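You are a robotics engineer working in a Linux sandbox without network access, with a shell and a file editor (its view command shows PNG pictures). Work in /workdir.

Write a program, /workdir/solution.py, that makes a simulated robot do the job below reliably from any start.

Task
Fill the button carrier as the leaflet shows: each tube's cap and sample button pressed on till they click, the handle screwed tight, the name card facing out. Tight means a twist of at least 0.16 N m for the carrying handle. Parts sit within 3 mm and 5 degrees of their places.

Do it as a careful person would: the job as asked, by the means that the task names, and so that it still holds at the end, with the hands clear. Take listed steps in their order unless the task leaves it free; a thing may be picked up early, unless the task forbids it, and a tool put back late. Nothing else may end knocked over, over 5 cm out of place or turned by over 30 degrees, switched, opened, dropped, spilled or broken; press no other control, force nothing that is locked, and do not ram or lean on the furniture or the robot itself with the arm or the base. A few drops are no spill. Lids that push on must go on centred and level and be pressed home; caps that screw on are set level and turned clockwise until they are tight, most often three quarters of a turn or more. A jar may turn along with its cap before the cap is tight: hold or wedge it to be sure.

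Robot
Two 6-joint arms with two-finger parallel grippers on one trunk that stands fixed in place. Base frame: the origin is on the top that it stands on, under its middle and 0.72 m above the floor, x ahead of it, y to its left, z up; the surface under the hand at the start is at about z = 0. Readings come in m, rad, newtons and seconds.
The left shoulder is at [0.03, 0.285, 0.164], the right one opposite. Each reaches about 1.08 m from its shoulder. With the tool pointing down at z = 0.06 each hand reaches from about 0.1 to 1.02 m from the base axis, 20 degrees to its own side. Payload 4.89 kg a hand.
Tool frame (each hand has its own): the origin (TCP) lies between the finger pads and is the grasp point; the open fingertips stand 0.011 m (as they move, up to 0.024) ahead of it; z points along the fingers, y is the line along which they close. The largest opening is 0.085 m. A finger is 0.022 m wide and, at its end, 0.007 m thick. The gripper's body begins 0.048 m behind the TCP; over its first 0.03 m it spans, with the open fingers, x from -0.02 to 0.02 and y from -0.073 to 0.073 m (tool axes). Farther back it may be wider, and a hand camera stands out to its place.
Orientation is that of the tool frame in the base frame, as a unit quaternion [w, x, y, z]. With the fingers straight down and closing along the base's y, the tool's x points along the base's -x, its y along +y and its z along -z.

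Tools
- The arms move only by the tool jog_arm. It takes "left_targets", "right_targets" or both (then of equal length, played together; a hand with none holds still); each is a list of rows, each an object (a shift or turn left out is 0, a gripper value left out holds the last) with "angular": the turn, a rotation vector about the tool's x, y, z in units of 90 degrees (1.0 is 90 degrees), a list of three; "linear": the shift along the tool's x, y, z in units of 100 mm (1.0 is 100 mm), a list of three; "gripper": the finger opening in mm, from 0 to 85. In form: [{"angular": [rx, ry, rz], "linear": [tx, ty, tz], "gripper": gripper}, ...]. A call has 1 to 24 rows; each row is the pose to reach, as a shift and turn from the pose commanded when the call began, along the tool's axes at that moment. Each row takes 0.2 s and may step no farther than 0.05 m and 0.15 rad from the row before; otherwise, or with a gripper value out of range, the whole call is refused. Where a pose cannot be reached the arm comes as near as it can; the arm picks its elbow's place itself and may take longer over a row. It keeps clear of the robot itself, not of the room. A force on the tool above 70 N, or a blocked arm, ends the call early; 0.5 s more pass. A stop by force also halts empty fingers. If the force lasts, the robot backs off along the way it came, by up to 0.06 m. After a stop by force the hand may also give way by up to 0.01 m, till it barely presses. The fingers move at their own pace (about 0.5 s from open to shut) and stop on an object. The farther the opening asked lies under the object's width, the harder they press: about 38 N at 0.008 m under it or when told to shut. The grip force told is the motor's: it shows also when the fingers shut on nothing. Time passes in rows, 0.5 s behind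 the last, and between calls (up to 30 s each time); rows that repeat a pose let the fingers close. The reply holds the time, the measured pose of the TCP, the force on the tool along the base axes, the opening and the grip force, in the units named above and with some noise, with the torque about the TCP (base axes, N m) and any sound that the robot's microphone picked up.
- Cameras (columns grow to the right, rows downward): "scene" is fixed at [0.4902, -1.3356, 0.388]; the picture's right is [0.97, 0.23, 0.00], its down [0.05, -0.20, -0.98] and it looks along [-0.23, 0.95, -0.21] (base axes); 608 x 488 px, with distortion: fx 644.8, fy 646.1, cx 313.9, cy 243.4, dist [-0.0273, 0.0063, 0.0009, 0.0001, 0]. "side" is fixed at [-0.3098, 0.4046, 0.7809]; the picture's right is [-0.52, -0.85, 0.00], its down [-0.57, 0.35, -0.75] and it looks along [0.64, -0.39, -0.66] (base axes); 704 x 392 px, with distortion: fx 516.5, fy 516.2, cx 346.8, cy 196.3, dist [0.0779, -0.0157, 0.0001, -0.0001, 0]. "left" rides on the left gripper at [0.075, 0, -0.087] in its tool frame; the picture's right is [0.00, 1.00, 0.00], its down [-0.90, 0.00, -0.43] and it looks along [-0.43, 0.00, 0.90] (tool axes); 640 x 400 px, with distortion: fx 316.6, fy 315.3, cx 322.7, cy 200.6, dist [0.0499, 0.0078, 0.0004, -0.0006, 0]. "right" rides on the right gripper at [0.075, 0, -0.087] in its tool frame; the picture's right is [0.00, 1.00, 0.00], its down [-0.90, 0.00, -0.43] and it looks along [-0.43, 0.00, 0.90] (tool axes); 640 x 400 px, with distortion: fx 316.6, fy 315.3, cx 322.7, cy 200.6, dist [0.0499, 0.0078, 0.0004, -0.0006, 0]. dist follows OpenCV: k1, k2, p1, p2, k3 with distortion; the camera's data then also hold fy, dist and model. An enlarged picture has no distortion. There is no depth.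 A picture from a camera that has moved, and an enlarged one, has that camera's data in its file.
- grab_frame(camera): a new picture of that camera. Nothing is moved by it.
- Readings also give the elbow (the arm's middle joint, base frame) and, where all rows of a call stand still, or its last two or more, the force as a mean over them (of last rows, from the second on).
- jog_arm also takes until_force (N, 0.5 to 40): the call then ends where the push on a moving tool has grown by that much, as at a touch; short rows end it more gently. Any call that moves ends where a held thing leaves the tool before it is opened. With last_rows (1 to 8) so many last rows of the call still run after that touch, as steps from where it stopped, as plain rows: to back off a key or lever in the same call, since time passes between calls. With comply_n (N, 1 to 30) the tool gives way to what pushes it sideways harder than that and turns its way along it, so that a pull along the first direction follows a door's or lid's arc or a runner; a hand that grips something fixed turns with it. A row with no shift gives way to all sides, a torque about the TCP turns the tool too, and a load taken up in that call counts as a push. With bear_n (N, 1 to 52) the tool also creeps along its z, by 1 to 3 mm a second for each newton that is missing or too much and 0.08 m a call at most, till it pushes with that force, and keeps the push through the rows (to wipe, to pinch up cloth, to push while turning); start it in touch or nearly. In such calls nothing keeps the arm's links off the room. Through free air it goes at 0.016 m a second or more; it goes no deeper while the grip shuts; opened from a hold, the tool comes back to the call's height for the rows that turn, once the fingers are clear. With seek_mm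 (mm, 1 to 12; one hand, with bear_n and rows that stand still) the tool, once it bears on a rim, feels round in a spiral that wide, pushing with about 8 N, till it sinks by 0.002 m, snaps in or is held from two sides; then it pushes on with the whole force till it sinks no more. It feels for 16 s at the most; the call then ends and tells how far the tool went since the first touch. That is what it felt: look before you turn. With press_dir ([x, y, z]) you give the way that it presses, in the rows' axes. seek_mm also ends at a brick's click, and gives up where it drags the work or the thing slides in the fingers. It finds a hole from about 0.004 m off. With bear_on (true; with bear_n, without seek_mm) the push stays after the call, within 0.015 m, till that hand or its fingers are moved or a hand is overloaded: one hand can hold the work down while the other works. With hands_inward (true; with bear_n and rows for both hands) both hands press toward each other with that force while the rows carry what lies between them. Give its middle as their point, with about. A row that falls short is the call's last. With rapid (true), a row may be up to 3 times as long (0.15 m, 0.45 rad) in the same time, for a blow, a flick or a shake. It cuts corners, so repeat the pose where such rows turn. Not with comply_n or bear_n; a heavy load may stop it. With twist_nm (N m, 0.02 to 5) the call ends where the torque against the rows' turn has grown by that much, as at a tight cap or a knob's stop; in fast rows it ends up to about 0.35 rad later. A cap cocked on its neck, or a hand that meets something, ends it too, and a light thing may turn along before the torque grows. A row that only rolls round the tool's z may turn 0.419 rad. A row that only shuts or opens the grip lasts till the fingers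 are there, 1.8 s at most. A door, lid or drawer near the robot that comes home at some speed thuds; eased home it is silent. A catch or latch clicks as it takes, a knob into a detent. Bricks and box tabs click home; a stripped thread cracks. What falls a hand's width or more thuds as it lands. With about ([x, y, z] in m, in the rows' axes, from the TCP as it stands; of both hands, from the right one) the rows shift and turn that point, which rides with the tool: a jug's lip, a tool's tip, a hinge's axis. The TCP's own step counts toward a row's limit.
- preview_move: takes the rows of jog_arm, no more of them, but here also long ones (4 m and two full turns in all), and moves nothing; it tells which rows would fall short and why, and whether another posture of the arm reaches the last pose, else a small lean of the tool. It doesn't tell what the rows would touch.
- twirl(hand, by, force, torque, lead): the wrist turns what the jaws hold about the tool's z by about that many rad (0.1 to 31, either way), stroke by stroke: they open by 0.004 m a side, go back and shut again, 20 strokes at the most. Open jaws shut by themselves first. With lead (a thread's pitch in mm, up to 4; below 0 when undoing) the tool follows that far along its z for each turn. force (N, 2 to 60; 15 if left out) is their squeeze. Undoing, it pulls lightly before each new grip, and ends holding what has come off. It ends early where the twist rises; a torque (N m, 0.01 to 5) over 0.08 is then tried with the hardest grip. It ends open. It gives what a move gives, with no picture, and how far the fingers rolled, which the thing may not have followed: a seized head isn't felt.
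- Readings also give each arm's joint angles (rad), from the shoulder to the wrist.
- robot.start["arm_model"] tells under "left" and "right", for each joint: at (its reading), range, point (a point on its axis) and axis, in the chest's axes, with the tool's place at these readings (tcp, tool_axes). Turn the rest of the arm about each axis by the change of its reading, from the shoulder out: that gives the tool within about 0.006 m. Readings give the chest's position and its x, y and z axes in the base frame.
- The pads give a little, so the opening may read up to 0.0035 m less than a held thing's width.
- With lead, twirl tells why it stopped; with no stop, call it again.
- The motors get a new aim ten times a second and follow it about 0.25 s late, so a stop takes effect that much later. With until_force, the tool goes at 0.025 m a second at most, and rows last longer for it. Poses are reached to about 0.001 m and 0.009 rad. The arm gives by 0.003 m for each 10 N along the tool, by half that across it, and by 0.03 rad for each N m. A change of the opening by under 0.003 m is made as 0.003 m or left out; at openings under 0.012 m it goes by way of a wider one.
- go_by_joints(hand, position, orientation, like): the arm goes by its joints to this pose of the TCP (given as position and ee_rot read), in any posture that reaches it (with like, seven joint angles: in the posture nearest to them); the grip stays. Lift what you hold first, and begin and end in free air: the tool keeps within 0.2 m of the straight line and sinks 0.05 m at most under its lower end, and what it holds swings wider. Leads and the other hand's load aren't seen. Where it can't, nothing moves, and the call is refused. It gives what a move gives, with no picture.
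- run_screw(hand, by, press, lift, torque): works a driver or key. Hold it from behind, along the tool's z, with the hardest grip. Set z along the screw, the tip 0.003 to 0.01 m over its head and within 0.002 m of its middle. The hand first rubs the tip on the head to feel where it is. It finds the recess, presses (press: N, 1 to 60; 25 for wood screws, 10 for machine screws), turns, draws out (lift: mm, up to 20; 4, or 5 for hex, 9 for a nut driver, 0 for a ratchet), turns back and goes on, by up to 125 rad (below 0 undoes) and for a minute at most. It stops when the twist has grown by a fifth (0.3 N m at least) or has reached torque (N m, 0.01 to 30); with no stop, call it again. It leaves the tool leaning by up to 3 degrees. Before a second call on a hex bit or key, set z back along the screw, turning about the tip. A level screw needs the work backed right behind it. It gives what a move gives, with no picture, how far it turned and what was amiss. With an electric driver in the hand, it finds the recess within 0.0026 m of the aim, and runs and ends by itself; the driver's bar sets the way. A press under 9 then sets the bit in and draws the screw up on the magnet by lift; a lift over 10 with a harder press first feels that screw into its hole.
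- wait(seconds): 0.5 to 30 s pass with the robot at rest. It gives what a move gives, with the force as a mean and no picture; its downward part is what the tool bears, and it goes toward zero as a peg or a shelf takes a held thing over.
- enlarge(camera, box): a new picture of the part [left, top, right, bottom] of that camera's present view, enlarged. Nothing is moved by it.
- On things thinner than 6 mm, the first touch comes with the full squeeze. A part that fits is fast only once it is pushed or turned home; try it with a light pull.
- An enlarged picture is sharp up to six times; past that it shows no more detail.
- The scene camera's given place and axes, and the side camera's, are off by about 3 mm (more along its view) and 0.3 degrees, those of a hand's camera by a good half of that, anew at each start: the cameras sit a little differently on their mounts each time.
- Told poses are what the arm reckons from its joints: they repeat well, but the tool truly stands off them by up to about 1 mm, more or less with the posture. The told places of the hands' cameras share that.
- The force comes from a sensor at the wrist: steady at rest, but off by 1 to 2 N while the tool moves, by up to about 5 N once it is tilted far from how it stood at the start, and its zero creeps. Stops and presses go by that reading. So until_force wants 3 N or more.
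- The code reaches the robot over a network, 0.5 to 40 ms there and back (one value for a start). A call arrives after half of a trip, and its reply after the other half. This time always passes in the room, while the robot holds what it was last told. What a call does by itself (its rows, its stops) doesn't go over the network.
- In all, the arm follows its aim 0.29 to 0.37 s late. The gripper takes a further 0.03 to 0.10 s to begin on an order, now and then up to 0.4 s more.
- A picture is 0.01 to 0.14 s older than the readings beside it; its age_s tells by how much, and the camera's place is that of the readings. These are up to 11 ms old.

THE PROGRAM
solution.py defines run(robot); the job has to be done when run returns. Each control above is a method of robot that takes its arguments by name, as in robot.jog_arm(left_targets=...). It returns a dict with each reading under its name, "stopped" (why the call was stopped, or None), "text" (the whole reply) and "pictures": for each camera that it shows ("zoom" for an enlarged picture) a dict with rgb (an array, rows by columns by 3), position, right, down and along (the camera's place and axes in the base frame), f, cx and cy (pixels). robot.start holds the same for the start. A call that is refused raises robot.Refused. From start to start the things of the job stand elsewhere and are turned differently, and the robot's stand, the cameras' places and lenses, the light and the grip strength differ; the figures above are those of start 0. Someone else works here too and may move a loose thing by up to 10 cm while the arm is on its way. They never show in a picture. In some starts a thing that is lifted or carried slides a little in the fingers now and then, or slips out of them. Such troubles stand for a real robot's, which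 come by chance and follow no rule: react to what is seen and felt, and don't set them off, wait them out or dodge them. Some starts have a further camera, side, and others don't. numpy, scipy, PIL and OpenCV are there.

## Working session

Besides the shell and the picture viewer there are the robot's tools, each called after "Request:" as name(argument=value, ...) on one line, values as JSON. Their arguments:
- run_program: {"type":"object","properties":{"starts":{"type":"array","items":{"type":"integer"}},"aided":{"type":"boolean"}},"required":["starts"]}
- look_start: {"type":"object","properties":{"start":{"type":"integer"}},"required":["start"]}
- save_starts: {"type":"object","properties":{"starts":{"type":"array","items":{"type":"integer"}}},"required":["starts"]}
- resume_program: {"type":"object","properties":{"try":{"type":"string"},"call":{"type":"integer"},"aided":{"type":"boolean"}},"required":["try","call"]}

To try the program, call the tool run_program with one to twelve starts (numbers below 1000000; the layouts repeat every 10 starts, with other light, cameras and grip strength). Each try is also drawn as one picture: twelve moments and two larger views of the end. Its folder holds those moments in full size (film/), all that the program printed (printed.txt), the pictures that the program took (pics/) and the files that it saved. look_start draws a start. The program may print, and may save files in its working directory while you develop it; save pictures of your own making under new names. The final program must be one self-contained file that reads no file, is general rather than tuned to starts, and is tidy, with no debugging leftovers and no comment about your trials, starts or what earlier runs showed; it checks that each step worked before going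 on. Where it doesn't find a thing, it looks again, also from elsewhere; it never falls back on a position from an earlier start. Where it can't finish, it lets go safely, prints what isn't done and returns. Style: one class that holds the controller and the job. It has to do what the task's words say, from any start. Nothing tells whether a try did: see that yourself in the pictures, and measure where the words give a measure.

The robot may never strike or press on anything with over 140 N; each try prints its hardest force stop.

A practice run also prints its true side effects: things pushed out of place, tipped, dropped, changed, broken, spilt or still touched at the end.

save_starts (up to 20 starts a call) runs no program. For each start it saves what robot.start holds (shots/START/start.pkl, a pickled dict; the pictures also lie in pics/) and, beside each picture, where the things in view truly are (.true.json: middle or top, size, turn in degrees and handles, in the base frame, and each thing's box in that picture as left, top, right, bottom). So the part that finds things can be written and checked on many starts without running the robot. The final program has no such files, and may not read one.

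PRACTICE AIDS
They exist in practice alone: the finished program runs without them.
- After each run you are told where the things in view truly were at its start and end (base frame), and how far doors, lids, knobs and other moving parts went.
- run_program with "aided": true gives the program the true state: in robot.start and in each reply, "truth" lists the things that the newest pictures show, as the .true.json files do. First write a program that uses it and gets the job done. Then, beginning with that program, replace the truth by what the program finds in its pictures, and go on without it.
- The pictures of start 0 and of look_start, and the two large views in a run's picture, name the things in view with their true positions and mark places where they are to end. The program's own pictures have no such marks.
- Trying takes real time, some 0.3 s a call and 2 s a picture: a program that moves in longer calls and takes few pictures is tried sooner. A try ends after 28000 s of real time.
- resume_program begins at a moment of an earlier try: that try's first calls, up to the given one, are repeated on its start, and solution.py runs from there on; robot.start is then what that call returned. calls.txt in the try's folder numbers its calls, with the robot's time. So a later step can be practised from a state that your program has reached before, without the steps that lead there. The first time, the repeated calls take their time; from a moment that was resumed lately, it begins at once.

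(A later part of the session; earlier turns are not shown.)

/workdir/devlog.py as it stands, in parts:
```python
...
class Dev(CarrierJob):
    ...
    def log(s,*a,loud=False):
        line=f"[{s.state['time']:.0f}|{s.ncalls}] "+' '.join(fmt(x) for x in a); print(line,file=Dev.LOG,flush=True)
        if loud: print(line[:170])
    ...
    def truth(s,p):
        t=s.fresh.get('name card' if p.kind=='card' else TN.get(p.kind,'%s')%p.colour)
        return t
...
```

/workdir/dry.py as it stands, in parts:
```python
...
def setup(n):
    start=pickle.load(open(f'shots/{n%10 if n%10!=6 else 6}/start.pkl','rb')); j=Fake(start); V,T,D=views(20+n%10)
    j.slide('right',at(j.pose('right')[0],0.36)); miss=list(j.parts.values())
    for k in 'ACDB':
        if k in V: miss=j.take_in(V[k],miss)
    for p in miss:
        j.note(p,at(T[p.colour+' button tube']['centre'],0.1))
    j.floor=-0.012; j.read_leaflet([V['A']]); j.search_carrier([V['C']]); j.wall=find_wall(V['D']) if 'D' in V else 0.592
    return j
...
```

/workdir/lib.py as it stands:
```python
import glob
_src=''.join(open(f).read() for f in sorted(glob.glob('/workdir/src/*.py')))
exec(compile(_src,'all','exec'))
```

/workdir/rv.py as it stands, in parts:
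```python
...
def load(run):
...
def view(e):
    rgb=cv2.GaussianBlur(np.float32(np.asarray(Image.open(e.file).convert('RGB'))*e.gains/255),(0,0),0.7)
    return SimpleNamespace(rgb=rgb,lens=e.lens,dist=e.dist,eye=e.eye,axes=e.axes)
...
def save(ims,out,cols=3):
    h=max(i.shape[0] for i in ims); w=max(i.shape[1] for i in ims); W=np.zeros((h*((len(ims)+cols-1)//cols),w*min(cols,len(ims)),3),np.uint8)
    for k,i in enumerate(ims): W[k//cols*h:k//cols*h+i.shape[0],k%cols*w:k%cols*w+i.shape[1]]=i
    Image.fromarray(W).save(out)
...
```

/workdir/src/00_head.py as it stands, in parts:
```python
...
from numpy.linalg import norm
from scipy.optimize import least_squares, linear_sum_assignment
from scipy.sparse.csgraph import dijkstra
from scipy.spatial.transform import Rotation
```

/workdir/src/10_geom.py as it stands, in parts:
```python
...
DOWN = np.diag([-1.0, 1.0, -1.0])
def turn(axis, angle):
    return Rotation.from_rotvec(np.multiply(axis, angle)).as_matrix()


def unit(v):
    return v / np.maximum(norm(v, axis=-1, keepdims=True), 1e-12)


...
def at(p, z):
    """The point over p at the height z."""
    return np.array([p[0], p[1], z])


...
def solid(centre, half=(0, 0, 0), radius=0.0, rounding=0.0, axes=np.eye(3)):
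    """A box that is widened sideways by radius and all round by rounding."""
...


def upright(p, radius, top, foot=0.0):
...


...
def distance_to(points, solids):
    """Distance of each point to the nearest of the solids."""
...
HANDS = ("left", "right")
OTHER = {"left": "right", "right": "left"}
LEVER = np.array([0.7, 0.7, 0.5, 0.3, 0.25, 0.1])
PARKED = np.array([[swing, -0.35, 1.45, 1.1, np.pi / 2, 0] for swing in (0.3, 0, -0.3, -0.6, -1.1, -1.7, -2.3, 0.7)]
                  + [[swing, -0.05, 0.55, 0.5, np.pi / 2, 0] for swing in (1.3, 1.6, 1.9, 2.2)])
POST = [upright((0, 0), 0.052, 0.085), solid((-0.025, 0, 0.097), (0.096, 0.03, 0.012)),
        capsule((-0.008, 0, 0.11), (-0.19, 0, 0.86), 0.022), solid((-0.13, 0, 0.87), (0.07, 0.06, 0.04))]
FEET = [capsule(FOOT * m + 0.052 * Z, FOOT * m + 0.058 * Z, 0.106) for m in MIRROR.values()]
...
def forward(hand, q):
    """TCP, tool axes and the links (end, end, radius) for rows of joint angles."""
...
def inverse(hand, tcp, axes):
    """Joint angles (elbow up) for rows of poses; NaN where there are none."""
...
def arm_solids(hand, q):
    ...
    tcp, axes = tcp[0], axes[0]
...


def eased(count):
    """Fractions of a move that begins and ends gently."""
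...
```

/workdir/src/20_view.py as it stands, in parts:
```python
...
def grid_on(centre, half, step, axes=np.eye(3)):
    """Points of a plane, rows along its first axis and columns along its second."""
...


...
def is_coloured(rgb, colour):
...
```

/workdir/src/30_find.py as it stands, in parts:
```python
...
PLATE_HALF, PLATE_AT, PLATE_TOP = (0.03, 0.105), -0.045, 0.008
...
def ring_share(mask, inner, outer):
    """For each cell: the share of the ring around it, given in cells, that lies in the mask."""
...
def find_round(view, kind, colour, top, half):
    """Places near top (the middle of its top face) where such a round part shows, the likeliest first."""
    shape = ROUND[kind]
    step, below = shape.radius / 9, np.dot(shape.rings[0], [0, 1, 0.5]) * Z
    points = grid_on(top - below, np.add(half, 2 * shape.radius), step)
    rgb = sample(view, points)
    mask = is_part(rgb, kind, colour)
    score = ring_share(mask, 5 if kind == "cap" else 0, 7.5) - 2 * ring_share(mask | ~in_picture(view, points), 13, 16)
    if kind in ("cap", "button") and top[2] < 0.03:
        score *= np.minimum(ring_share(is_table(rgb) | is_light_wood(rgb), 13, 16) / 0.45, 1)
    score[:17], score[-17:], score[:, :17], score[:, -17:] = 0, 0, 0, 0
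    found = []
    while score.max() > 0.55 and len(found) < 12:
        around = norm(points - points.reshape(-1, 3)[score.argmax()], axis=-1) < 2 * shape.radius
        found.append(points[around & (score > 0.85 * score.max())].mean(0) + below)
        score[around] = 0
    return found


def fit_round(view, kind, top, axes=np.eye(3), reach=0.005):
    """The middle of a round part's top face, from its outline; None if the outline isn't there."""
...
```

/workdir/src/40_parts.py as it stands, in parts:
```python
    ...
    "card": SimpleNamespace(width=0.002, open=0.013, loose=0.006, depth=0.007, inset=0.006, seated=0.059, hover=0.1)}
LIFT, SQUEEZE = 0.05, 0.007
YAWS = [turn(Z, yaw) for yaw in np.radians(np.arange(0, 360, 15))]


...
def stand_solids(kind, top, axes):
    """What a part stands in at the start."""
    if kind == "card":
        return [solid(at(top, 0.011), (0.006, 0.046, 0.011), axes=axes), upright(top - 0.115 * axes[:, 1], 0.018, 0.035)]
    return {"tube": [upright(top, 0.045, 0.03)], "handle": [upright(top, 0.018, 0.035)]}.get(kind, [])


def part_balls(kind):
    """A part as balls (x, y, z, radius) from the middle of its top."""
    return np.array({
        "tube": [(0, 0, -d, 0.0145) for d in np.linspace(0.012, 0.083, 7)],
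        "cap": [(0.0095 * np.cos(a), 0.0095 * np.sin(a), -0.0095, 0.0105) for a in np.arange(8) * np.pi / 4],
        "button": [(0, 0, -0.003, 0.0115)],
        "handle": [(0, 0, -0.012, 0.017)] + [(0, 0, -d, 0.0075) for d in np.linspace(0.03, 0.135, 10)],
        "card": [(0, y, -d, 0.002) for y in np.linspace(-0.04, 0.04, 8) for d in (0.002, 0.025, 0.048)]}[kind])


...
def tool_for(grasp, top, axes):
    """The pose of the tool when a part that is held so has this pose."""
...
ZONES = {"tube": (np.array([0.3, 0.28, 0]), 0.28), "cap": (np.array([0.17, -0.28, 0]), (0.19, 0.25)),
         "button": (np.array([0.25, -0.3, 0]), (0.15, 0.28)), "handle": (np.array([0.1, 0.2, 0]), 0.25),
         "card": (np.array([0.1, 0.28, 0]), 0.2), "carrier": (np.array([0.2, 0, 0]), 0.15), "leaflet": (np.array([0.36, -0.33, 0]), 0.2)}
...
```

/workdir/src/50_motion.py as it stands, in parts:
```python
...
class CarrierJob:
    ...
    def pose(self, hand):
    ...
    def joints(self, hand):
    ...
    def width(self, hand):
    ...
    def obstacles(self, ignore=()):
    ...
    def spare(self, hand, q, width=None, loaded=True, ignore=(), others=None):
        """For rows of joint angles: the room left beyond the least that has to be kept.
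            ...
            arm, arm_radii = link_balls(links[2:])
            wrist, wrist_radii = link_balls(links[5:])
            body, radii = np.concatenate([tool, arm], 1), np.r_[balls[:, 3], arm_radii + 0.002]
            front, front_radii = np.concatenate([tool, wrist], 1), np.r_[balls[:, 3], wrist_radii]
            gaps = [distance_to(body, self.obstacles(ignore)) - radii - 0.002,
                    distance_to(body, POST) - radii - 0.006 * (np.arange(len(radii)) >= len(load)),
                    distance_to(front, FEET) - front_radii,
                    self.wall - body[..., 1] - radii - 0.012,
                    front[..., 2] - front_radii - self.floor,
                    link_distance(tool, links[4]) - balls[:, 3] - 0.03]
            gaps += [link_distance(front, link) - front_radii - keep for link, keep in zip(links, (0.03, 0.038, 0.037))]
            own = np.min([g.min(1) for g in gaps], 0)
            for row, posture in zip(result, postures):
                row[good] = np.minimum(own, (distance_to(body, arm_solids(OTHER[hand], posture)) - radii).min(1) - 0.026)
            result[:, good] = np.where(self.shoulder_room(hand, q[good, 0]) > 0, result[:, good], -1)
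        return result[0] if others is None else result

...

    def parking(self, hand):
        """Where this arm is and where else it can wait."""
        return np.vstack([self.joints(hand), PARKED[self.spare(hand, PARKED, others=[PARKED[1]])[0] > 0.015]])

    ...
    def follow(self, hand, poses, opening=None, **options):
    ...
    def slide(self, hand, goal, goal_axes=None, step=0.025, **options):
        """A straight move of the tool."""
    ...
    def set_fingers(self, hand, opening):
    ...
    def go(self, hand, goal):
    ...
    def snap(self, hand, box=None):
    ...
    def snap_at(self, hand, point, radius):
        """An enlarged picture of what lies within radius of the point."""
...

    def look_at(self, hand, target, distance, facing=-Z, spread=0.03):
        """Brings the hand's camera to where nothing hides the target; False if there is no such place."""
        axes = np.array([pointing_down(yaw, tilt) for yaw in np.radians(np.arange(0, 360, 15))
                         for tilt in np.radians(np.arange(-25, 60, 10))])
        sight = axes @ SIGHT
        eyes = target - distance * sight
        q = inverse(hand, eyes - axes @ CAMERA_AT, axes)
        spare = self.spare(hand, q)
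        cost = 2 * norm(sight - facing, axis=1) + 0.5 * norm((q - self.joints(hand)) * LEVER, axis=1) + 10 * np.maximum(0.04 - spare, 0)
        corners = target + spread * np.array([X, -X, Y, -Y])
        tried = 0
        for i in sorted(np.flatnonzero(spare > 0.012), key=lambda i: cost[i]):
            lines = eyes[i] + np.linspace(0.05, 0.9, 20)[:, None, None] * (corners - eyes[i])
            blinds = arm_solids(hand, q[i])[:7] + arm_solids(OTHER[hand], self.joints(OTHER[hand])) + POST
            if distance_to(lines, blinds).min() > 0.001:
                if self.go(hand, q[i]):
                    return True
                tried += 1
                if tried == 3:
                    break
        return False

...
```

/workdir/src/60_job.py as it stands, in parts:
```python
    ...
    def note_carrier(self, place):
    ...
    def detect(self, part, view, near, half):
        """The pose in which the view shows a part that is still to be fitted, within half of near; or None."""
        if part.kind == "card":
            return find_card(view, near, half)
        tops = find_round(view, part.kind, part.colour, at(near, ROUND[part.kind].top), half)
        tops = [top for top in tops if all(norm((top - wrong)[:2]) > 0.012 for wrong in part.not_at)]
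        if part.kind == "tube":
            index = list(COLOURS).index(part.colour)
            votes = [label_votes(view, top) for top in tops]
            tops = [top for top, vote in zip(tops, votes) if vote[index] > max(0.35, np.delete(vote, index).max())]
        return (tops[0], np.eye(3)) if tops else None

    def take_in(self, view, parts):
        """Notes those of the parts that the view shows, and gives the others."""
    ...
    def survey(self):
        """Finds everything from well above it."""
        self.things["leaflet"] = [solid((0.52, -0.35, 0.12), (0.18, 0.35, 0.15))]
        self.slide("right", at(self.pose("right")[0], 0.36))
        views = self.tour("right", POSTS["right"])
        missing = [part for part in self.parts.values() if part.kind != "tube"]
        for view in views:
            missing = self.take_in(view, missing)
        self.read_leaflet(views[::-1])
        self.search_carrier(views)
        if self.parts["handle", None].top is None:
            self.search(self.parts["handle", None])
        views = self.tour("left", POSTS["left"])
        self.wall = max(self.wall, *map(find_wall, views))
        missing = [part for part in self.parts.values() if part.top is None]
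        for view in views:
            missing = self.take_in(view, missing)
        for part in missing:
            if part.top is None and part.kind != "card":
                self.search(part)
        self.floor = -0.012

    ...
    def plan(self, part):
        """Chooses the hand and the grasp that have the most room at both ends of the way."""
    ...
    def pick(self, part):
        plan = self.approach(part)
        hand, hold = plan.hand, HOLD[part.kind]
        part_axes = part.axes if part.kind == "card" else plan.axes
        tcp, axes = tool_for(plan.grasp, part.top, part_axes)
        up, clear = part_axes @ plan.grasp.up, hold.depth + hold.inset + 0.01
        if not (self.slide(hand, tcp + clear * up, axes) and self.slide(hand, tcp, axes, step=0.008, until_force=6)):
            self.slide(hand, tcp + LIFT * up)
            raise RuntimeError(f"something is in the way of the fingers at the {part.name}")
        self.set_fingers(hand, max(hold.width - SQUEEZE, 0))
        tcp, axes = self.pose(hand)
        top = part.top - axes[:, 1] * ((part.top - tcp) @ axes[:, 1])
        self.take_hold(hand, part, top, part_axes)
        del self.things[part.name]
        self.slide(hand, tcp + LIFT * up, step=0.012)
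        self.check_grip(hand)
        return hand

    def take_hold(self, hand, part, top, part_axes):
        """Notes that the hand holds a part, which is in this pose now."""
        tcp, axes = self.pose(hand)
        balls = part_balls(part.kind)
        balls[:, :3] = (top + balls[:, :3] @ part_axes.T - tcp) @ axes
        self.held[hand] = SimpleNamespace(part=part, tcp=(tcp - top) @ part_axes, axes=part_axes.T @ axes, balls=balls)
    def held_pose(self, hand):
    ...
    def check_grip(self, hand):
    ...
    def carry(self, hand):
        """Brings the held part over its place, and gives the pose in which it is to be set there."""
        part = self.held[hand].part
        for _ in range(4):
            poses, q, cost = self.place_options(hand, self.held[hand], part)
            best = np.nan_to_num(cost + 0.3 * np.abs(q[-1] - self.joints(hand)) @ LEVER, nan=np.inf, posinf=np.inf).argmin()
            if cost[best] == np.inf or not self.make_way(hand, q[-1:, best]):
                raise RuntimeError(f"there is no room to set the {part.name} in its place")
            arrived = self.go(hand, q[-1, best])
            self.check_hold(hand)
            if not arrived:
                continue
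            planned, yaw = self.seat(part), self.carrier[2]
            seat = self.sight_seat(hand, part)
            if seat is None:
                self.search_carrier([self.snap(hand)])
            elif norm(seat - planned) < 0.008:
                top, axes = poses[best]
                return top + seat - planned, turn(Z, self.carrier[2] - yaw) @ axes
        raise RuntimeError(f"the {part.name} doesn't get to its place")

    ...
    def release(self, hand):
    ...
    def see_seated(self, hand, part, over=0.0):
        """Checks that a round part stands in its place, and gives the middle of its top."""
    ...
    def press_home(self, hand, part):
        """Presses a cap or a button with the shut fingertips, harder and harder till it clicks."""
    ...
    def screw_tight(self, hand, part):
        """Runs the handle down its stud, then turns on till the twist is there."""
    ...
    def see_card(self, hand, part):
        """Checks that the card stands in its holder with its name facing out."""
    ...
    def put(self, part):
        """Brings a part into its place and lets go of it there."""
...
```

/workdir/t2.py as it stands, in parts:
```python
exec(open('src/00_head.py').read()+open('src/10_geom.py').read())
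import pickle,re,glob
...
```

View /workdir/v/a.png

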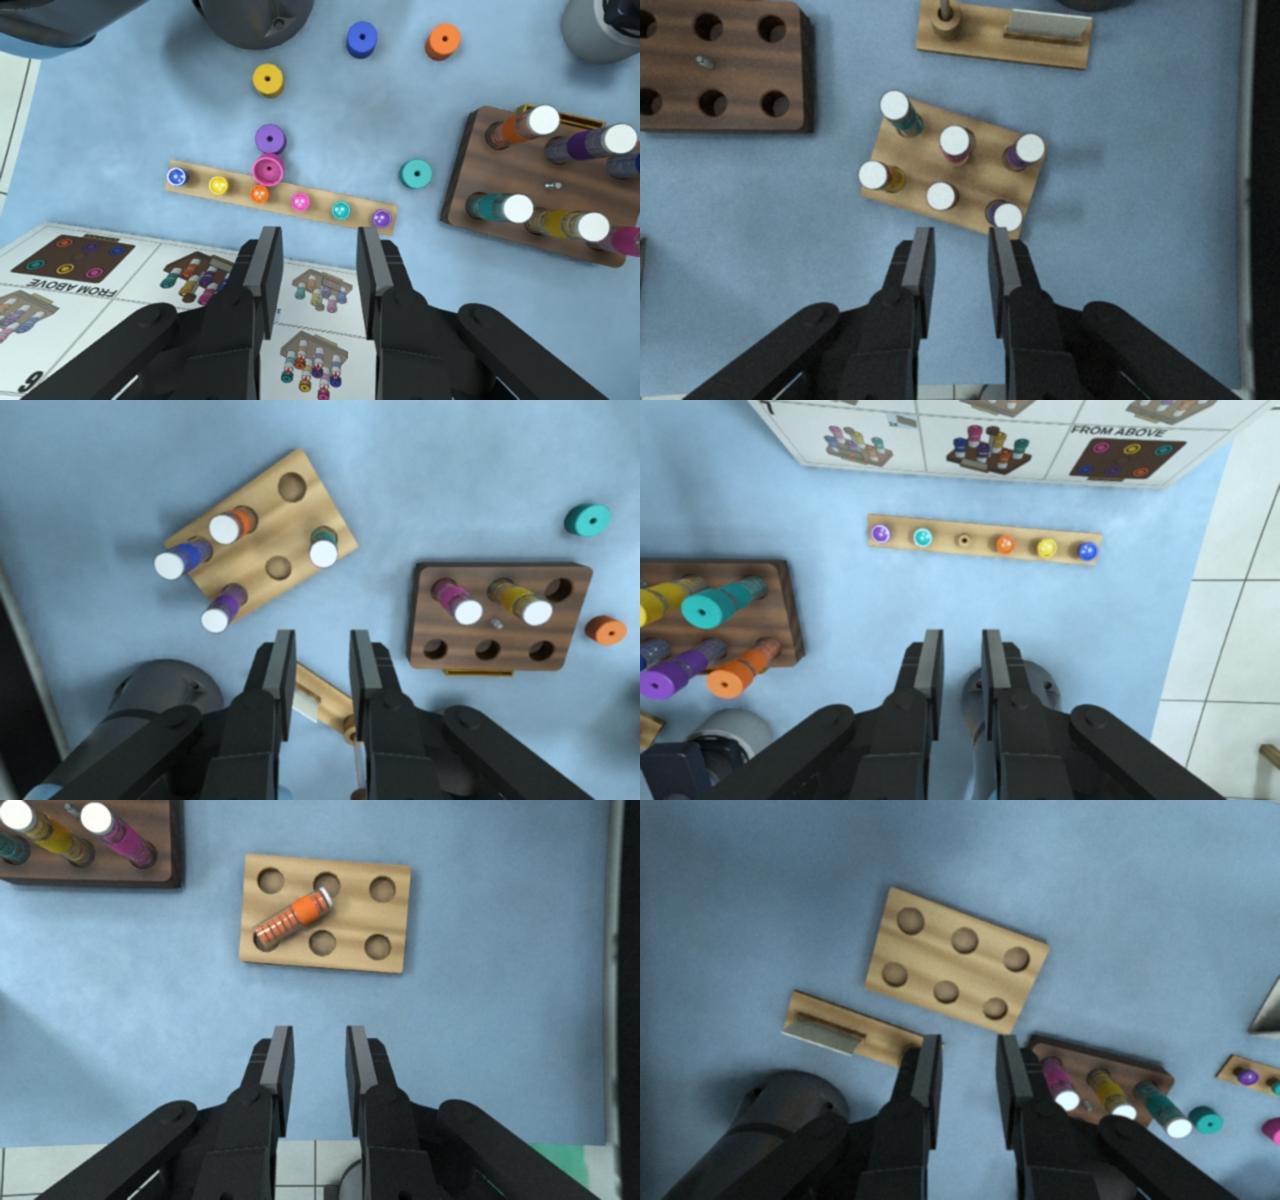

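```bash
cd /workdir && cat > t29.py <<'E'
from rv import *
R={}
for s in list(range(40,50)):
    for e in load(f'025_start{s}'):
        if e.why=='check_hold' and e.held:
            name,top,ax=e.held; kind=name.split()[-1]
            if kind in('card',): continue
            v=view(e); seen=fit_round(v,kind,top,ax); T=e.pose[1]
            t=e.truth.get({'tube':'%s button tube','cap':'%s cap','button':'%s sample button'}.get(kind,'%s')%name.split()[0])
            h={'tube':0.0475,'cap':0.0093,'button':0.0063,'handle':0}[kind]
            if seen is None or not t: continue
            R.setdefault(kind,[]).append(np.r_[(seen-top)@T*1e3,fit_round.last[0][2]*1e3,(np.array(t['centre'])-(top-h*ax[:,2]))@T*1e3,t['tilt'],s])
for k,r in R.items():
    r=np.array(r); print(k,len(r),'mean',r.mean(0),'sd',r.std(0))
    for x in r:
        if abs(x[6])>1.4 or abs(x[0])>1.2 or x[7]>1: print('    ',x)
E
python3 t29.py
cat > t30.py <<'E'
from rv import *
ims=[]
for s in (42,44,48):
    S=[e for e in load(f'025_start{s}') if e.why in('tour','<listcomp>') and e.hand=='right']
    g=[e for e in load(f'025_start{s}') if e.hand=='right'][-1].gains
    for e in S:
        e.gains=g; v=view(e); m=is_coloured(v.rgb,'yellow'); im=np.uint8(np.clip(v.rgb,0,1)*255); im[m]=(255,0,0); ims.append(im[:300,:400])
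        print(s,[(f[:2]*1e3,fit_round(v,'cap',f) is not None) for f in find_round(v,'cap','yellow',at(ZONES['cap'][0],0.019),ZONES['cap'][1])])
save(ims,'v/a.png',3)
E
python3 t30.py
```

```text
tube 52 mean [ 0.3  0.2  0.  -0.1  0.2  0.   0.1  0.  44.6] sd [0.7 0.4 0.  0.1 0.7 0.4 0.8 0.1 3. ]
     [ 1.6  0.1 -0.  -0.3  0.8  0.4  0.8  0.  40. ]
     [ 1.3  0.3 -0.   0.   1.1  0.5  3.4  0.  40. ]
     [ 2.4  0.3 -0.  -0.5 -0.4  0.3  2.5  0.  44. ]
     [ 2.3  1.2 -0.  -0.2  1.3  0.2  1.7  0.  45. ]
     [ 1.9  0.2 -0.  -0.4  0.9 -0.6  1.8  0.  47. ]
cap 19 mean [ 0.1  0.2  0.  -0.   0.4  0.  -0.7  8.5 44.7] sd [ 0.8  0.6  0.2  0.2  1.3  0.3  2.6 35.5  3.3]
     [ -2.8   2.3  -0.    0.    5.6   0.3 -11.4 159.   40. ]
     [-1.4 -0.3  0.6  0.2  0.7  0.  -0.3  0.  49. ]
button 8 mean [ 0.3 -0.  -0.  -0.2  0.4  0.1 -0.3  0.1 45. ] sd [0.4 0.5 0.  0.2 0.7 0.4 0.5 0.3 4. ]
42 []
42 [(array([  67.8, -308.5]), False)]
42 []
44 [(array([ 255.4, -267.9]), False)]
44 [(array([  55.2, -283.6]), False)]
44 []
48 [(array([ 256.5, -326.5]), False)]
48 [(array([  14. , -313.3]), False)]
48 [(array([ 258.1, -323.4]), False)]
```

View /workdir/v/a.png

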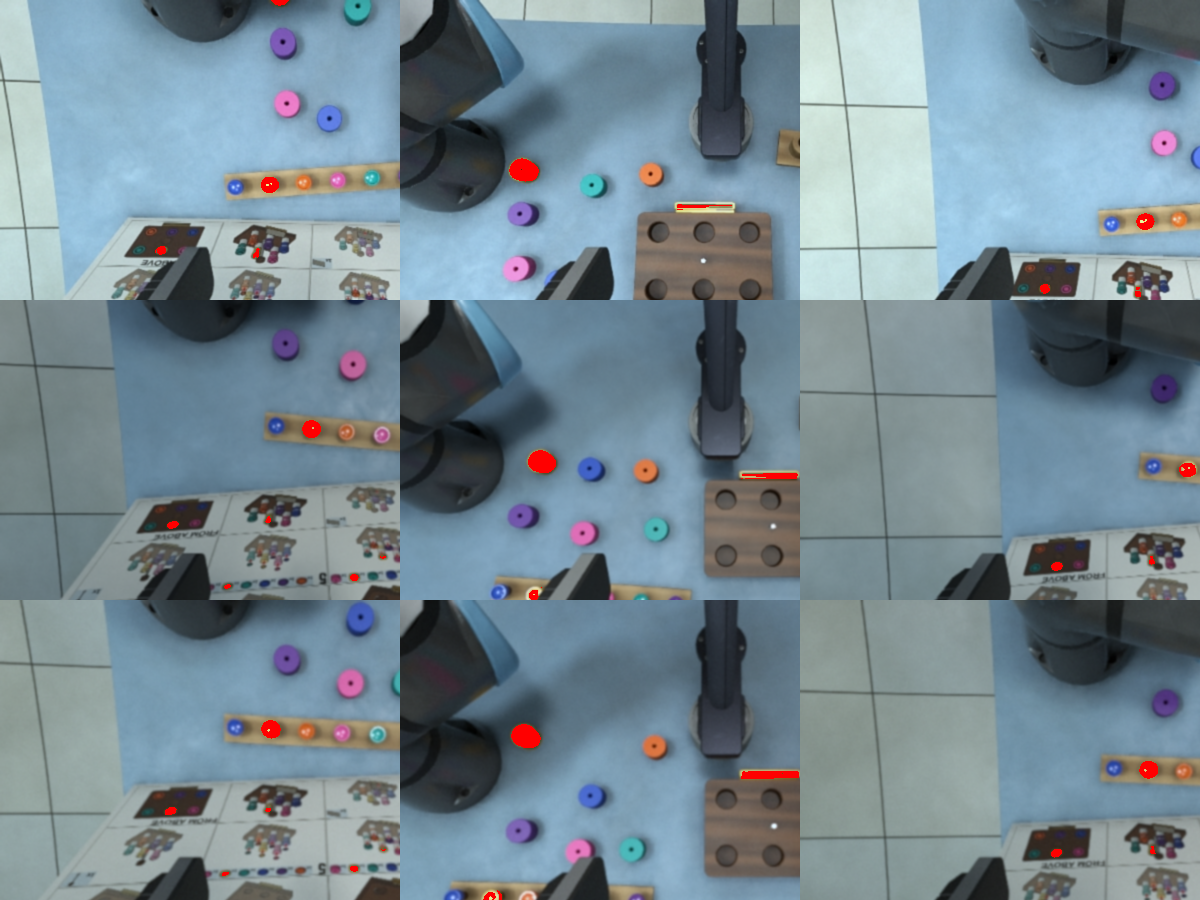

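```bash
cd /workdir && cat > t31.py <<'E'
from dry import *
j=setup(0)
for h in HANDS: j.go(h,PARKED[1])
P=np.random.default_rng(0).uniform([0.1,-0.3,0.05],[0.35,0.1,0.2],(7500,3))
t=time.time(); q=inverse('left',P,np.repeat(DOWN[None],len(P),0)); print(time.time()-t,np.isfinite(q).all(1).mean())
t=time.time(); r=j.spare('left',q); print(time.time()-t,len(j.obstacles()),(r>0).mean())
t=time.time(); r=np.concatenate([j.spare('left',x) for x in np.array_split(q,40)]); print(time.time()-t)
E
python3 t31.py; python3 -c "
import json,glob
d=json.load(open(sorted(glob.glob('/workdir/shots/0/pics/*true.json'))[-1])); print(d if not isinstance(d,list) else d[:2])" | cut -c1-900
```

```text
0.0025854110717773438 1.0
1.4575145244598389 33 0.796
1.2666423320770264
{'time_s': 0.0, 'things': [{'name': 'pink button tube', 'centre': [0.281, 0.287, 0.053], 'size': [0.029, 0.029, 0.095], 'yaw': -105.0, 'tilt': 0, 'foot_top_z': [0.005, 0.1], 'box': [214, 269, 239, 313]}, {'name': 'yellow button tube', 'centre': [0.33, 0.203, 0.053], 'size': [0.029, 0.029, 0.095], 'yaw': -105.0, 'tilt': 0, 'foot_top_z': [0.005, 0.1]}, {'name': 'teal button tube', 'centre': [0.263, 0.221, 0.053], 'size': [0.029, 0.029, 0.095], 'yaw': -105.0, 'tilt': 0, 'foot_top_z': [0.005, 0.1]}, {'name': 'blue button tube', 'centre': [0.366, 0.334, 0.053], 'size': [0.029, 0.029, 0.095], 'yaw': -105.0, 'tilt': 0, 'foot_top_z': [0.005, 0.1], 'box': [171, 249, 197, 289]}, {'name': 'purple button tube', 'centre': [0.299, 0.353, 0.053], 'size': [0.029, 0.029, 0.095], 'yaw': -105.0, 'tilt': 0, 'foot_top_z': [0.005, 0.1], 'box': [172, 278, 201, 322]}, {'name': 'orange button tube', 'centre': [0
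```

```bash
cd /workdir && cp -r src src_v1 && python3 - <<'E'
def sub(p,a,b,cnt=1):
    s=open(p).read(); assert a in s,(p,a); open(p,'w').write(s.replace(a,b) if cnt==0 else s.replace(a,b,cnt))
J='src/60_job.py'; M='src/50_motion.py'; P='src/40_parts.py'; V='src/20_view.py'; F='src/30_find.py'; G='src/10_geom.py'; H='src/00_head.py'
sub(H,'from scipy.optimize','from scipy.ndimage import uniform_filter1d\nfrom scipy.optimize')
sub(H,'from scipy.sparse.csgraph','from scipy.sparse import coo_matrix\nfrom scipy.sparse.csgraph')
open(G,'a').write('''

def cheapest_way(points, cost, first, last):
    """The cells that lead through a lattice from first to last at the least cost per length; None if there are none."""
    cells = np.pad(np.arange(cost.size).reshape(cost.shape), 1, constant_values=-1)
    a = np.tile(np.arange(cost.size), 5)
    b = np.concatenate([np.roll(cells, step, (0, 1, 2))[1:-1, 1:-1, 1:-1].ravel()
                        for step in ((1, 0, 0), (0, 1, 0), (0, 0, 1), (1, 1, 0), (1, -1, 0))])
    first, last = np.ravel_multi_index(np.transpose([first, last]), cost.shape)
    weight = (norm(points.reshape(-1, 3)[a] - points.reshape(-1, 3)[b], axis=1) + 1e-4) * (cost.flat[a] + cost.flat[b])
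    good = (b >= 0) & np.isfinite(weight)
    total, before = dijkstra(coo_matrix((weight[good], (a[good], b[good])), (cost.size, cost.size)).tocsr(), False, first, True)
    if not np.isfinite(total[last]):
        return None
    way = [last]
    while way[-1] != first:
        way.append(before[way[-1]])
    return np.unravel_index(way[::-1], cost.shape)


def resampled(rows, lengths, fractions):
    """Rows at these fractions of a way whose steps have these lengths."""
    marks = np.r_[0, np.cumsum(lengths + 1e-9)]
    return np.stack([np.interp(fractions * marks[-1], marks, column) for column in rows.T], 1)


def paced(way):
    """Evenly timed rows along a way of places and turned angles, its corners rounded and taken slowly."""
    lengths = norm(np.diff(way * [1, 1, 1, 0.1], axis=0), axis=1)
    fine = resampled(way, lengths, np.linspace(0, 1, int(lengths.sum() / 0.002) + 3))
    steps = np.diff(uniform_filter1d(np.pad(fine, ((5, 5), (0, 0)), "edge"), 11, axis=0, mode="nearest"), axis=0)
    bends = norm(np.gradient(unit(steps * [1, 1, 1, 0.1]), axis=0), axis=1)
    times = np.max([norm(steps[:, :3], axis=1) / 0.022, np.abs(steps[:, 3]) / 0.1, bends / 0.6], 0)
    return resampled(way[0] + np.vstack([np.zeros(4), np.cumsum(steps, 0)]), times, eased(int(1.2 * times.sum()) + 2))
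''')
sub(M,'front[..., 2] - front_radii - self.floor,','4 * (front[..., 2] - front_radii - self.floor),')
sub(J,'self.floor = -0.012','self.floor = 0.0')
sub(M,'''    def parking(self, hand):''','''    def low_way(self, hand, goal, up):
        """Poses that lift the held part just clear and bring it to goal low over bare table, where a fall does least harm."""
        now, (tcp, tool), load, cell = self.joints(hand), self.pose(hand), self.held[hand].balls, 0.012
        rises = tcp + np.arange(0.006, LIFT, 0.002)[:, None] * up
        start, end = rises[np.argmax(self.spare(hand, inverse(hand, rises, tool)) > 0.004)], forward(hand, goal)[0][0]
        length, ahead = norm((end - start)[:2]), unit((end - start) * [1, 1, 0] + 1e-6 * X)
        angle = np.abs(goal - now).sum() + 1e-6
        count = int(max(length / cell, angle / 0.25)) + 1
        steps = np.arange(-7, count + 8)
        share = np.clip(steps / count, 0, 1)
        heights = np.sort(np.r_[start[2] + LEVELS, end[2]])
        points = (at(start, 0) + (share * length + (steps - share * count) * cell)[:, None, None, None] * ahead
                  + cell * np.arange(-10, 11)[:, None, None] * np.cross(Z, ahead) + heights[:, None] * Z)
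        axes = forward(hand, now + share[:, None] * (goal - now))[1]
        room = np.array([self.spare(hand, inverse(hand, layer.reshape(-1, 3), a)).reshape(layer.shape[:2]) for layer, a in zip(points, axes)])
        first, last = (7, 10, np.searchsorted(heights, start[2])), (7 + count, 10, np.searchsorted(heights, end[2]))
        keep = np.minimum(0.004, max(room[last], 0) - 0.001 + 0.1 * norm(points - end, axis=-1))
        fall = points[..., 2] + (load[:, :3] @ axes[:, 2].T - load[:, 3:]).min(0)[:, None, None]
        crowd = np.exp(-distance_to(points[:, :, :1] * [1, 1, 0], self.obstacles() + POST + FEET) / 0.03)
        cells = cheapest_way(points, np.where((room > keep) & (fall > 0.004), 1 + 50 * fall * (1 + 2 * crowd), np.inf), first, last)
        if cells is None:
            return None
        turned = np.r_[0, np.cumsum(Rotation.from_matrix(axes[1:] @ axes[:-1].transpose(0, 2, 1)).magnitude() + 1e-9)]
        rows = paced(np.vstack([np.r_[tcp, 0], np.c_[points[cells], turned[cells[0]]]]))
        axes = forward(hand, now + np.interp(rows[:, 3], turned, share)[:, None] * (goal - now))[1]
        return list(zip(rows[:, :3], axes))

    def parking(self, hand):''')
sub(P,'LIFT, SQUEEZE = 0.05, 0.007\n','LIFT, SQUEEZE = 0.05, 0.007\nLEVELS = np.array([-0.026, -0.016, -0.008, 0, 0.01, 0.02, 0.032, 0.046, 0.062, 0.08, 0.1, 0.115, 0.13, 0.17])\n')
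sub(P,'''        return [solid(at(top, 0.011), (0.006, 0.046, 0.011), axes=axes), upright(top - 0.115 * axes[:, 1], 0.018, 0.035)]
    return {"tube": [upright(top, 0.045, 0.03)], "handle": [upright(top, 0.018, 0.035)]}.get(kind, [])''',
'''        return [solid(at(top, 0.011), (0.006, 0.046, 0.011), axes=axes),
                solid(at(top + PLATE_AT * axes[:, 1], 0), (*PLATE_HALF, PLATE_TOP), axes=axes)]
    return {"tube": [upright(top, 0.043, 0.018)], "cap": [], "handle": [upright(top, 0.018, 0.035)],
            "button": [upright(top, 0.03, 0.008), upright(top, 0.007, 0.018)]}[kind]''')
sub(P,'''[(0, 0, -d, 0.0145) for d in np.linspace(0.012, 0.083, 7)],''','''[(0, 0, -d, 0.0145) for d in np.linspace(0.012, 0.08, 7)] + [(*(0.0095 * v), -0.09, 0.005) for v in ring],''')
sub(P,'''[(0.0095 * np.cos(a), 0.0095 * np.sin(a), -0.0095, 0.0105) for a in np.arange(8) * np.pi / 4],''','''[(*(0.0135 * v), -d, 0.005) for v in ring for d in (0.005, 0.014)],''')
sub(P,'''    return np.array({
        "tube"''','''    ring = [axes[:2, 0] for axes in YAWS[::3]]
    return np.array({
        "tube"''')
sub(P,'"button": [(0, 0, -0.003, 0.0115)],','"button": [(*(0.0085 * v), -0.003, 0.003) for v in ring] + [(0, 0, -0.009, 0.004)],')
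sub(P,'np.linspace(0.03, 0.135, 10)','np.linspace(0.03, 0.134, 10)')
sub(J,'''        del self.things[part.name]
        self.slide(hand, tcp + LIFT * up, step=0.012)
        self.check_grip(hand)
        return hand
''','''        del self.things[part.name]
        self.check_grip(hand)
        way = self.low_way(hand, plan.postures[0], up)
        if way is None:
            self.slide(hand, tcp + LIFT * up, step=0.012)
        else:
            self.follow(hand, way + way[-1:])
        self.check_grip(hand)
        return hand
''')
sub(J,"            arrived = self.go(hand, q[-1, best])\n","            arrived = np.abs(q[-1, best] - self.joints(hand)) @ LEVER < 0.01 or self.go(hand, q[-1, best])\n")
sub(J,"cost + 0.3 * np.abs(q[-1] - self.joints(hand)) @ LEVER","cost + 3 * np.abs(q[-1] - self.joints(hand)) @ LEVER")
sub(F,'ring_share(mask, 5 if kind == "cap" else 0, 7.5)','(ring_share(mask, 6.5, 8) if kind == "cap" else ring_share(mask, 0, 7.5))')
sub(J,'''        tops = [top for top in tops if all(norm((top - wrong)[:2]) > 0.012 for wrong in part.not_at)]
''','''        wrong = part.not_at + [p.top for p in self.parts.values() if p.kind != part.kind and p.top is not None]
        tops = [top for top in tops if all(norm((top - other)[:2]) > 0.015 for other in wrong)]
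''')
sub(J,'''        missing = [part for part in self.parts.values() if part.kind != "tube"]
        for view in views:
            missing = self.take_in(view, missing)
''','''        for kind in ("button", "cap", "handle", "card"):
            missing = [part for part in self.parts.values() if part.kind == kind]
            for view in views:
                missing = self.take_in(view, missing)
''')
E
sed -i 's/j.floor=-0.012/j.floor=0.0/' dry.py
cat > t32.py <<'E'
from dry import *
import matplotlib; matplotlib.use('Agg'); import matplotlib.pyplot as plt
class F2(Fake):
    def low_way(s,hand,goal,up):
        t=time.time(); w=super().low_way(hand,goal,up); p=s.held[hand].part
        if w is None: print(p.name,'NO WAY'); return w
        P=np.array([x[0] for x in w]); A=np.array([x[1] for x in w]); r=s.spare(hand,inverse(hand,P,A)); k=np.argmax(r>0.002)
        B=s.held[hand].balls; low=P[:,2]+(B[:,:3]@A[:,2].T-B[:,3:]).min(0)
        rot=Rotation.from_matrix(A[1:]@A[:-1].transpose(0,2,1)).magnitude().max()
        s.paths.append((p,P,low)); s.out+=f' {p.kind[0]}:{len(w)}r/{r[k:].min()*1e3:.0f}'
        assert norm(np.diff(P,axis=0),axis=1).max()<0.05 and rot<0.15,(rot,); s.tt=max(s.tt,time.time()-t)
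        return w
import dry; dry.Fake=F2
N=list(map(int,sys.argv[1:])); fig,ax=plt.subplots(2,len(N),figsize=(7*len(N),9),squeeze=False)
for i,n in enumerate(N):
    j=setup(n); j.paths=[]; j.out=''; j.tt=0
    G=grid_on(np.array([0.17,0,0.004]),(0.3,0.55),0.004); ax[0,i].imshow(distance_to(G,j.obstacles()+POST)<=0,extent=(-0.55,0.55,0.47,-0.13),cmap='Greys',vmax=4)
    for p in j.steps():
        j.cur=p; h=j.pick(p); top,a=j.carry(h); j.slide(h,*tool_for(j.held[h],top,a)); j.cur=None; j.release(h); p.placed=True; j.note_carrier(j.carrier)
    for p,P,low in j.paths:
        c={'teal':'c',None:'k'}.get(p.colour,p.colour); ax[0,i].plot(P[:,1],P[:,0],'.-',color=c,ms=3,lw=.6); ax[1,i].plot(low,color=c,ls={'tube':'-','cap':'--'}.get(p.kind,':'))
    print(n,j.out,round(j.tt,1))
plt.tight_layout(); plt.savefig('v/a.png',dpi=90)
E
python3 t32.py 0 8
```

```text
Traceback (most recent call last):
  File "/workdir/t32.py", line 2, in <module>
    import matplotlib; matplotlib.use('Agg'); import matplotlib.pyplot as plt
    ^^^^^^^^^^^^^^^^^
ModuleNotFoundError: No module named 'matplotlib'
```

```bash
cd /workdir && cat > t32.py <<'E'
from dry import *
class F2(Fake):
    def low_way(s,hand,goal,up):
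        t=time.time(); w=super().low_way(hand,goal,up); p=s.held[hand].part
        if w is None: s.out+=f' {p.name}:NO WAY'; return w
        P=np.array([x[0] for x in w]); A=np.array([x[1] for x in w]); r=s.spare(hand,inverse(hand,P,A)); k=np.argmax(r>0.002)
        B=s.held[hand].balls; low=P[:,2]+(B[:,:3]@A[:,2].T-B[:,3:]).min(0)
        rot=Rotation.from_matrix(A[1:]@A[:-1].transpose(0,2,1)).magnitude().max()
        s.paths.append((p,P,low)); s.out+=f' {p.kind[0]}:{len(w)}r/{r[k:].min()*1e3:.0f}'
        assert norm(np.diff(P,axis=0),axis=1).max()<0.05 and rot<0.15,(rot,); s.tt=max(s.tt,time.time()-t)
        return w
import dry; dry.Fake=F2
N=list(map(int,sys.argv[1:])); ims=[]
for i,n in enumerate(N):
    j=setup(n); j.paths=[]; j.out=''; j.tt=0
    G=grid_on(np.array([0.17,0,0.004]),(0.3,0.55),0.001); im=np.full(G.shape,255,np.uint8); im[distance_to(G,j.obstacles()+POST)<=0]=200
    for p in j.steps():
        j.cur=p
        try: h=j.pick(p); top,a=j.carry(h); j.slide(h,*tool_for(j.held[h],top,a)); j.cur=None; j.release(h)
        except RuntimeError as e: j.out+=f' !!{e}!!'; j.held={h:None for h in HANDS}
        p.placed=True; j.note_carrier(j.carrier)
    for p,P,low in j.paths:
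        U=np.c_[(P[:,1]+0.55)*1e3,(P[:,0]+0.13)*1e3].astype(np.int32); cv2.polylines(im,[U],False,(0,0,0),1)
        for u,l in zip(U,low): cv2.circle(im,tuple(map(int,u)),3,(0,170,0) if l<0.015 else (0,0,255) if l<0.045 else (255,160,0) if l<0.09 else (255,0,0),-1)
    print(n,j.out,round(j.tt,1)); ims.append(im[::-1,::-1])
Image.fromarray(np.vstack(ims[:2])).save('v/a.png')
E
python3 t32.py 0 8
```

```text
0  t:35r/4 t:33r/2 t:40r/3 t:45r/3 t:51r/3 t:57r/3 c:51r/2 c:51r/3 c:19r/3 blue cap:NO WAY c:52r/2 c:27r/3 b:46r/3 b:49r/3 b:32r/3 b:62r/3 b:48r/3 b:39r/4 h:34r/2 c:35r/3 3.5
8  t:42r/3 t:33r/2 t:38r/3 t:45r/3 t:42r/3 t:52r/3 c:49r/2 c:58r/2 c:24r/3 c:44r/2 c:40r/2 c:28r/3 b:48r/3 b:51r/3 b:32r/3 b:62r/3 b:42r/3 b:38r/2 h:21r/2 c:29r/3 3.9
```

View /workdir/v/a.png

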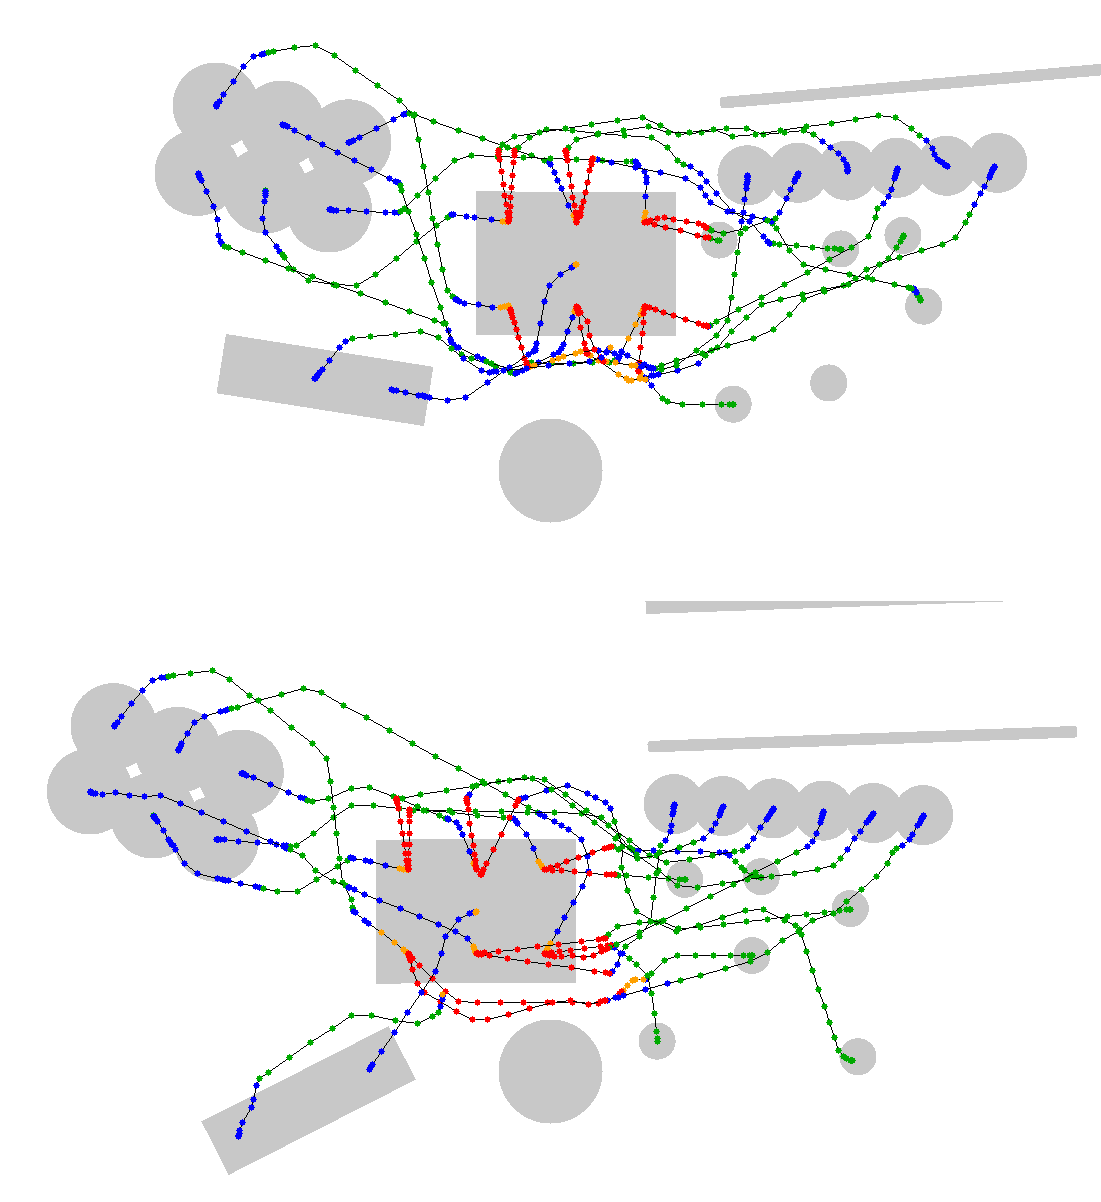

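```bash
cd /workdir && python3 - <<'E'
def sub(p,a,b,cnt=1):
    s=open(p).read(); assert a in s,(p,a); open(p,'w').write(s.replace(a,b) if cnt==0 else s.replace(a,b,cnt))
J='src/60_job.py'; M='src/50_motion.py'; P='src/40_parts.py'; V='src/20_view.py'; F='src/30_find.py'; G='src/10_geom.py'; H='src/00_head.py'
sub(M,'''        keep = np.minimum(0.004, max(room[last], 0) - 0.001 + 0.1 * norm(points - end, axis=-1))
''','''        keep = np.minimum(0.005, np.min([max(room[c], 0) - 0.001 + 0.1 * norm(points - points[c], axis=-1) for c in (first, last)], 0))
''')
sub(M,'''        cells = cheapest_way(points, np.where((room > keep) & (fall > 0.004), 1 + 50 * fall * (1 + 2 * crowd), np.inf), first, last)
''','''        risk = 1 + 50 * fall * (1 + 2 * crowd) + 1500 * np.maximum(0.015 - room, 0)
        cells = cheapest_way(points, np.where((room > keep) & (fall > 0.004), risk, np.inf), first, last)
''')
sub(M,'''        corners = target + spread * np.array([X, -X, Y, -Y])
        tried = 0
        for i in sorted(np.flatnonzero(spare > 0.012), key=lambda i: cost[i]):
            lines = eyes[i] + np.linspace(0.05, 0.9, 20)[:, None, None] * (corners - eyes[i])
            blinds = arm_solids(hand, q[i])[:7] + arm_solids(OTHER[hand], self.joints(OTHER[hand])) + POST
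            if distance_to(lines, blinds).min() > 0.001:
''','''        corners = target + spread * np.array([X, -X, Y, -Y])
        lines = eyes[:, None, None] + np.linspace(0.05, 0.9, 20)[:, None, None] * (corners - eyes[:, None, None])
        cost += 1.5 * (distance_to(lines, self.obstacles(ignore)).min(1) <= 0).mean(1)
        tried = 0
        for i in sorted(np.flatnonzero(spare > 0.012), key=lambda i: cost[i]):
            blinds = arm_solids(hand, q[i])[:7] + arm_solids(OTHER[hand], self.joints(OTHER[hand])) + POST
            if distance_to(lines[i], blinds).min() > 0.001:
''')
sub(M,'facing=-Z, spread=0.03):','facing=-Z, spread=0.03, ignore=()):')
E
python3 t32.py 0 3 4 5 8 2>&1 | tail -5
cat > x.py <<'E'
def _fit(s,p):
    s.now=p.name; s.log('FIT',p)
    if p.colour in s.skip: p.done=True; return
    try:
        hand=s.put(p)
        if p.kind=='tube': s.see_seated(hand,p)
        elif p.kind=='handle': s.screw_tight(hand,p)
        elif p.kind=='card': s.see_card(hand,p)
        else: s.press_home(hand,p)
        s.note_carrier(s.carrier); p.done=True
    except RuntimeError as e:
        s.log('TROUBLE',e,s.lost,loud=True); s.skip.append(p.colour or 'x'); p.done=True
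        hand,at_=s.lost[:2]; s.held={h:None for h in HANDS}
        s.log('  width',s.width(hand),s.state[hand+'_finger_force']); s.snap(hand); t=s.truth(p); s.log('  truth',t and (np.array(t['centre']),t['tilt']),loud=True)
        s.slide(hand,s.pose(hand)[0]+0.08*Z); s.set_fingers(hand,0.085)
        if s.look_at(hand,at(at_,0.02),0.4): s.snap(hand)
        t=s.truth(p); c=np.array(t['centre']) if t else at(at_,0.02); s.log('  truth',t and (c,t['tilt']),loud=True)
        if c[2]>0:
            s.things[p.name]=[solid(c,rounding={'tube':0.05,'cap':0.02,'button':0.012}.get(p.kind,0.07))]
            for yaw in (0,2.1,4.2):
                if s.look_at(hand,c,0.26,unit(0.65*turn(Z,yaw)@X-Z),0.015,[p.name]): s.snap_at(hand,c,0.09 if p.kind in('tube','handle','card') else 0.04)
Dev.fit=_fit; Dev.skip=[]; Dev.lost=None
_cg=Dev.check_grip
def _check(s,h):
    top,ax=s.held_pose(h); s.lost=(h,top,s.width(h)); _cg(s,h)
Dev.check_grip=_check
E
./mk.sh dev "" "" x.py
```

```text
0  t:37r/5 t:34r/6 t:42r/4 t:46r/2 t:51r/7 t:53r/7 c:59r/2 c:55r/3 c:18r/11 c:47r/2 c:52r/2 c:26r/3 b:49r/6 b:54r/5 b:27r/6 b:71r/3 b:51r/6 b:38r/3 h:24r/10 c:38r/2 3.5
3  t:26r/8 t:30r/7 t:39r/5 t:47r/14 t:48r/8 t:44r/12 c:54r/2 c:52r/2 c:18r/11 c:44r/2 c:55r/2 c:21r/9 b:58r/5 b:66r/4 b:32r/5 b:81r/6 b:46r/7 b:41r/7 h:25r/9 c:46r/3 3.3
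4  t:20r/5 t:20r/5 t:31r/7 t:28r/11 t:28r/8 t:44r/9 c:61r/2 c:53r/2 c:24r/3 c:46r/2 c:53r/2 c:34r/3 b:48r/6 b:53r/6 b:26r/6 b:58r/5 b:36r/3 b:39r/3 h:40r/8 c:29r/3 3.2
5  t:21r/5 yellow tube:NO WAY t:37r/5 t:45r/3 t:41r/4 t:49r/7 c:61r/2 c:52r/2 c:16r/12 blue cap:NO WAY c:48r/2 c:18r/11 b:60r/5 b:36r/30 b:34r/4 b:82r/3 b:52r/6 b:42r/7 h:38r/9 c:27r/4 3.6
8  t:28r/8 t:33r/6 t:38r/5 t:48r/8 t:49r/7 t:54r/6 c:52r/2 c:62r/2 c:24r/3 c:42r/2 c:41r/2 c:28r/3 b:53r/6 b:54r/6 b:33r/4 b:65r/4 b:45r/7 b:41r/2 h:25r/9 c:26r/6 4.0
```

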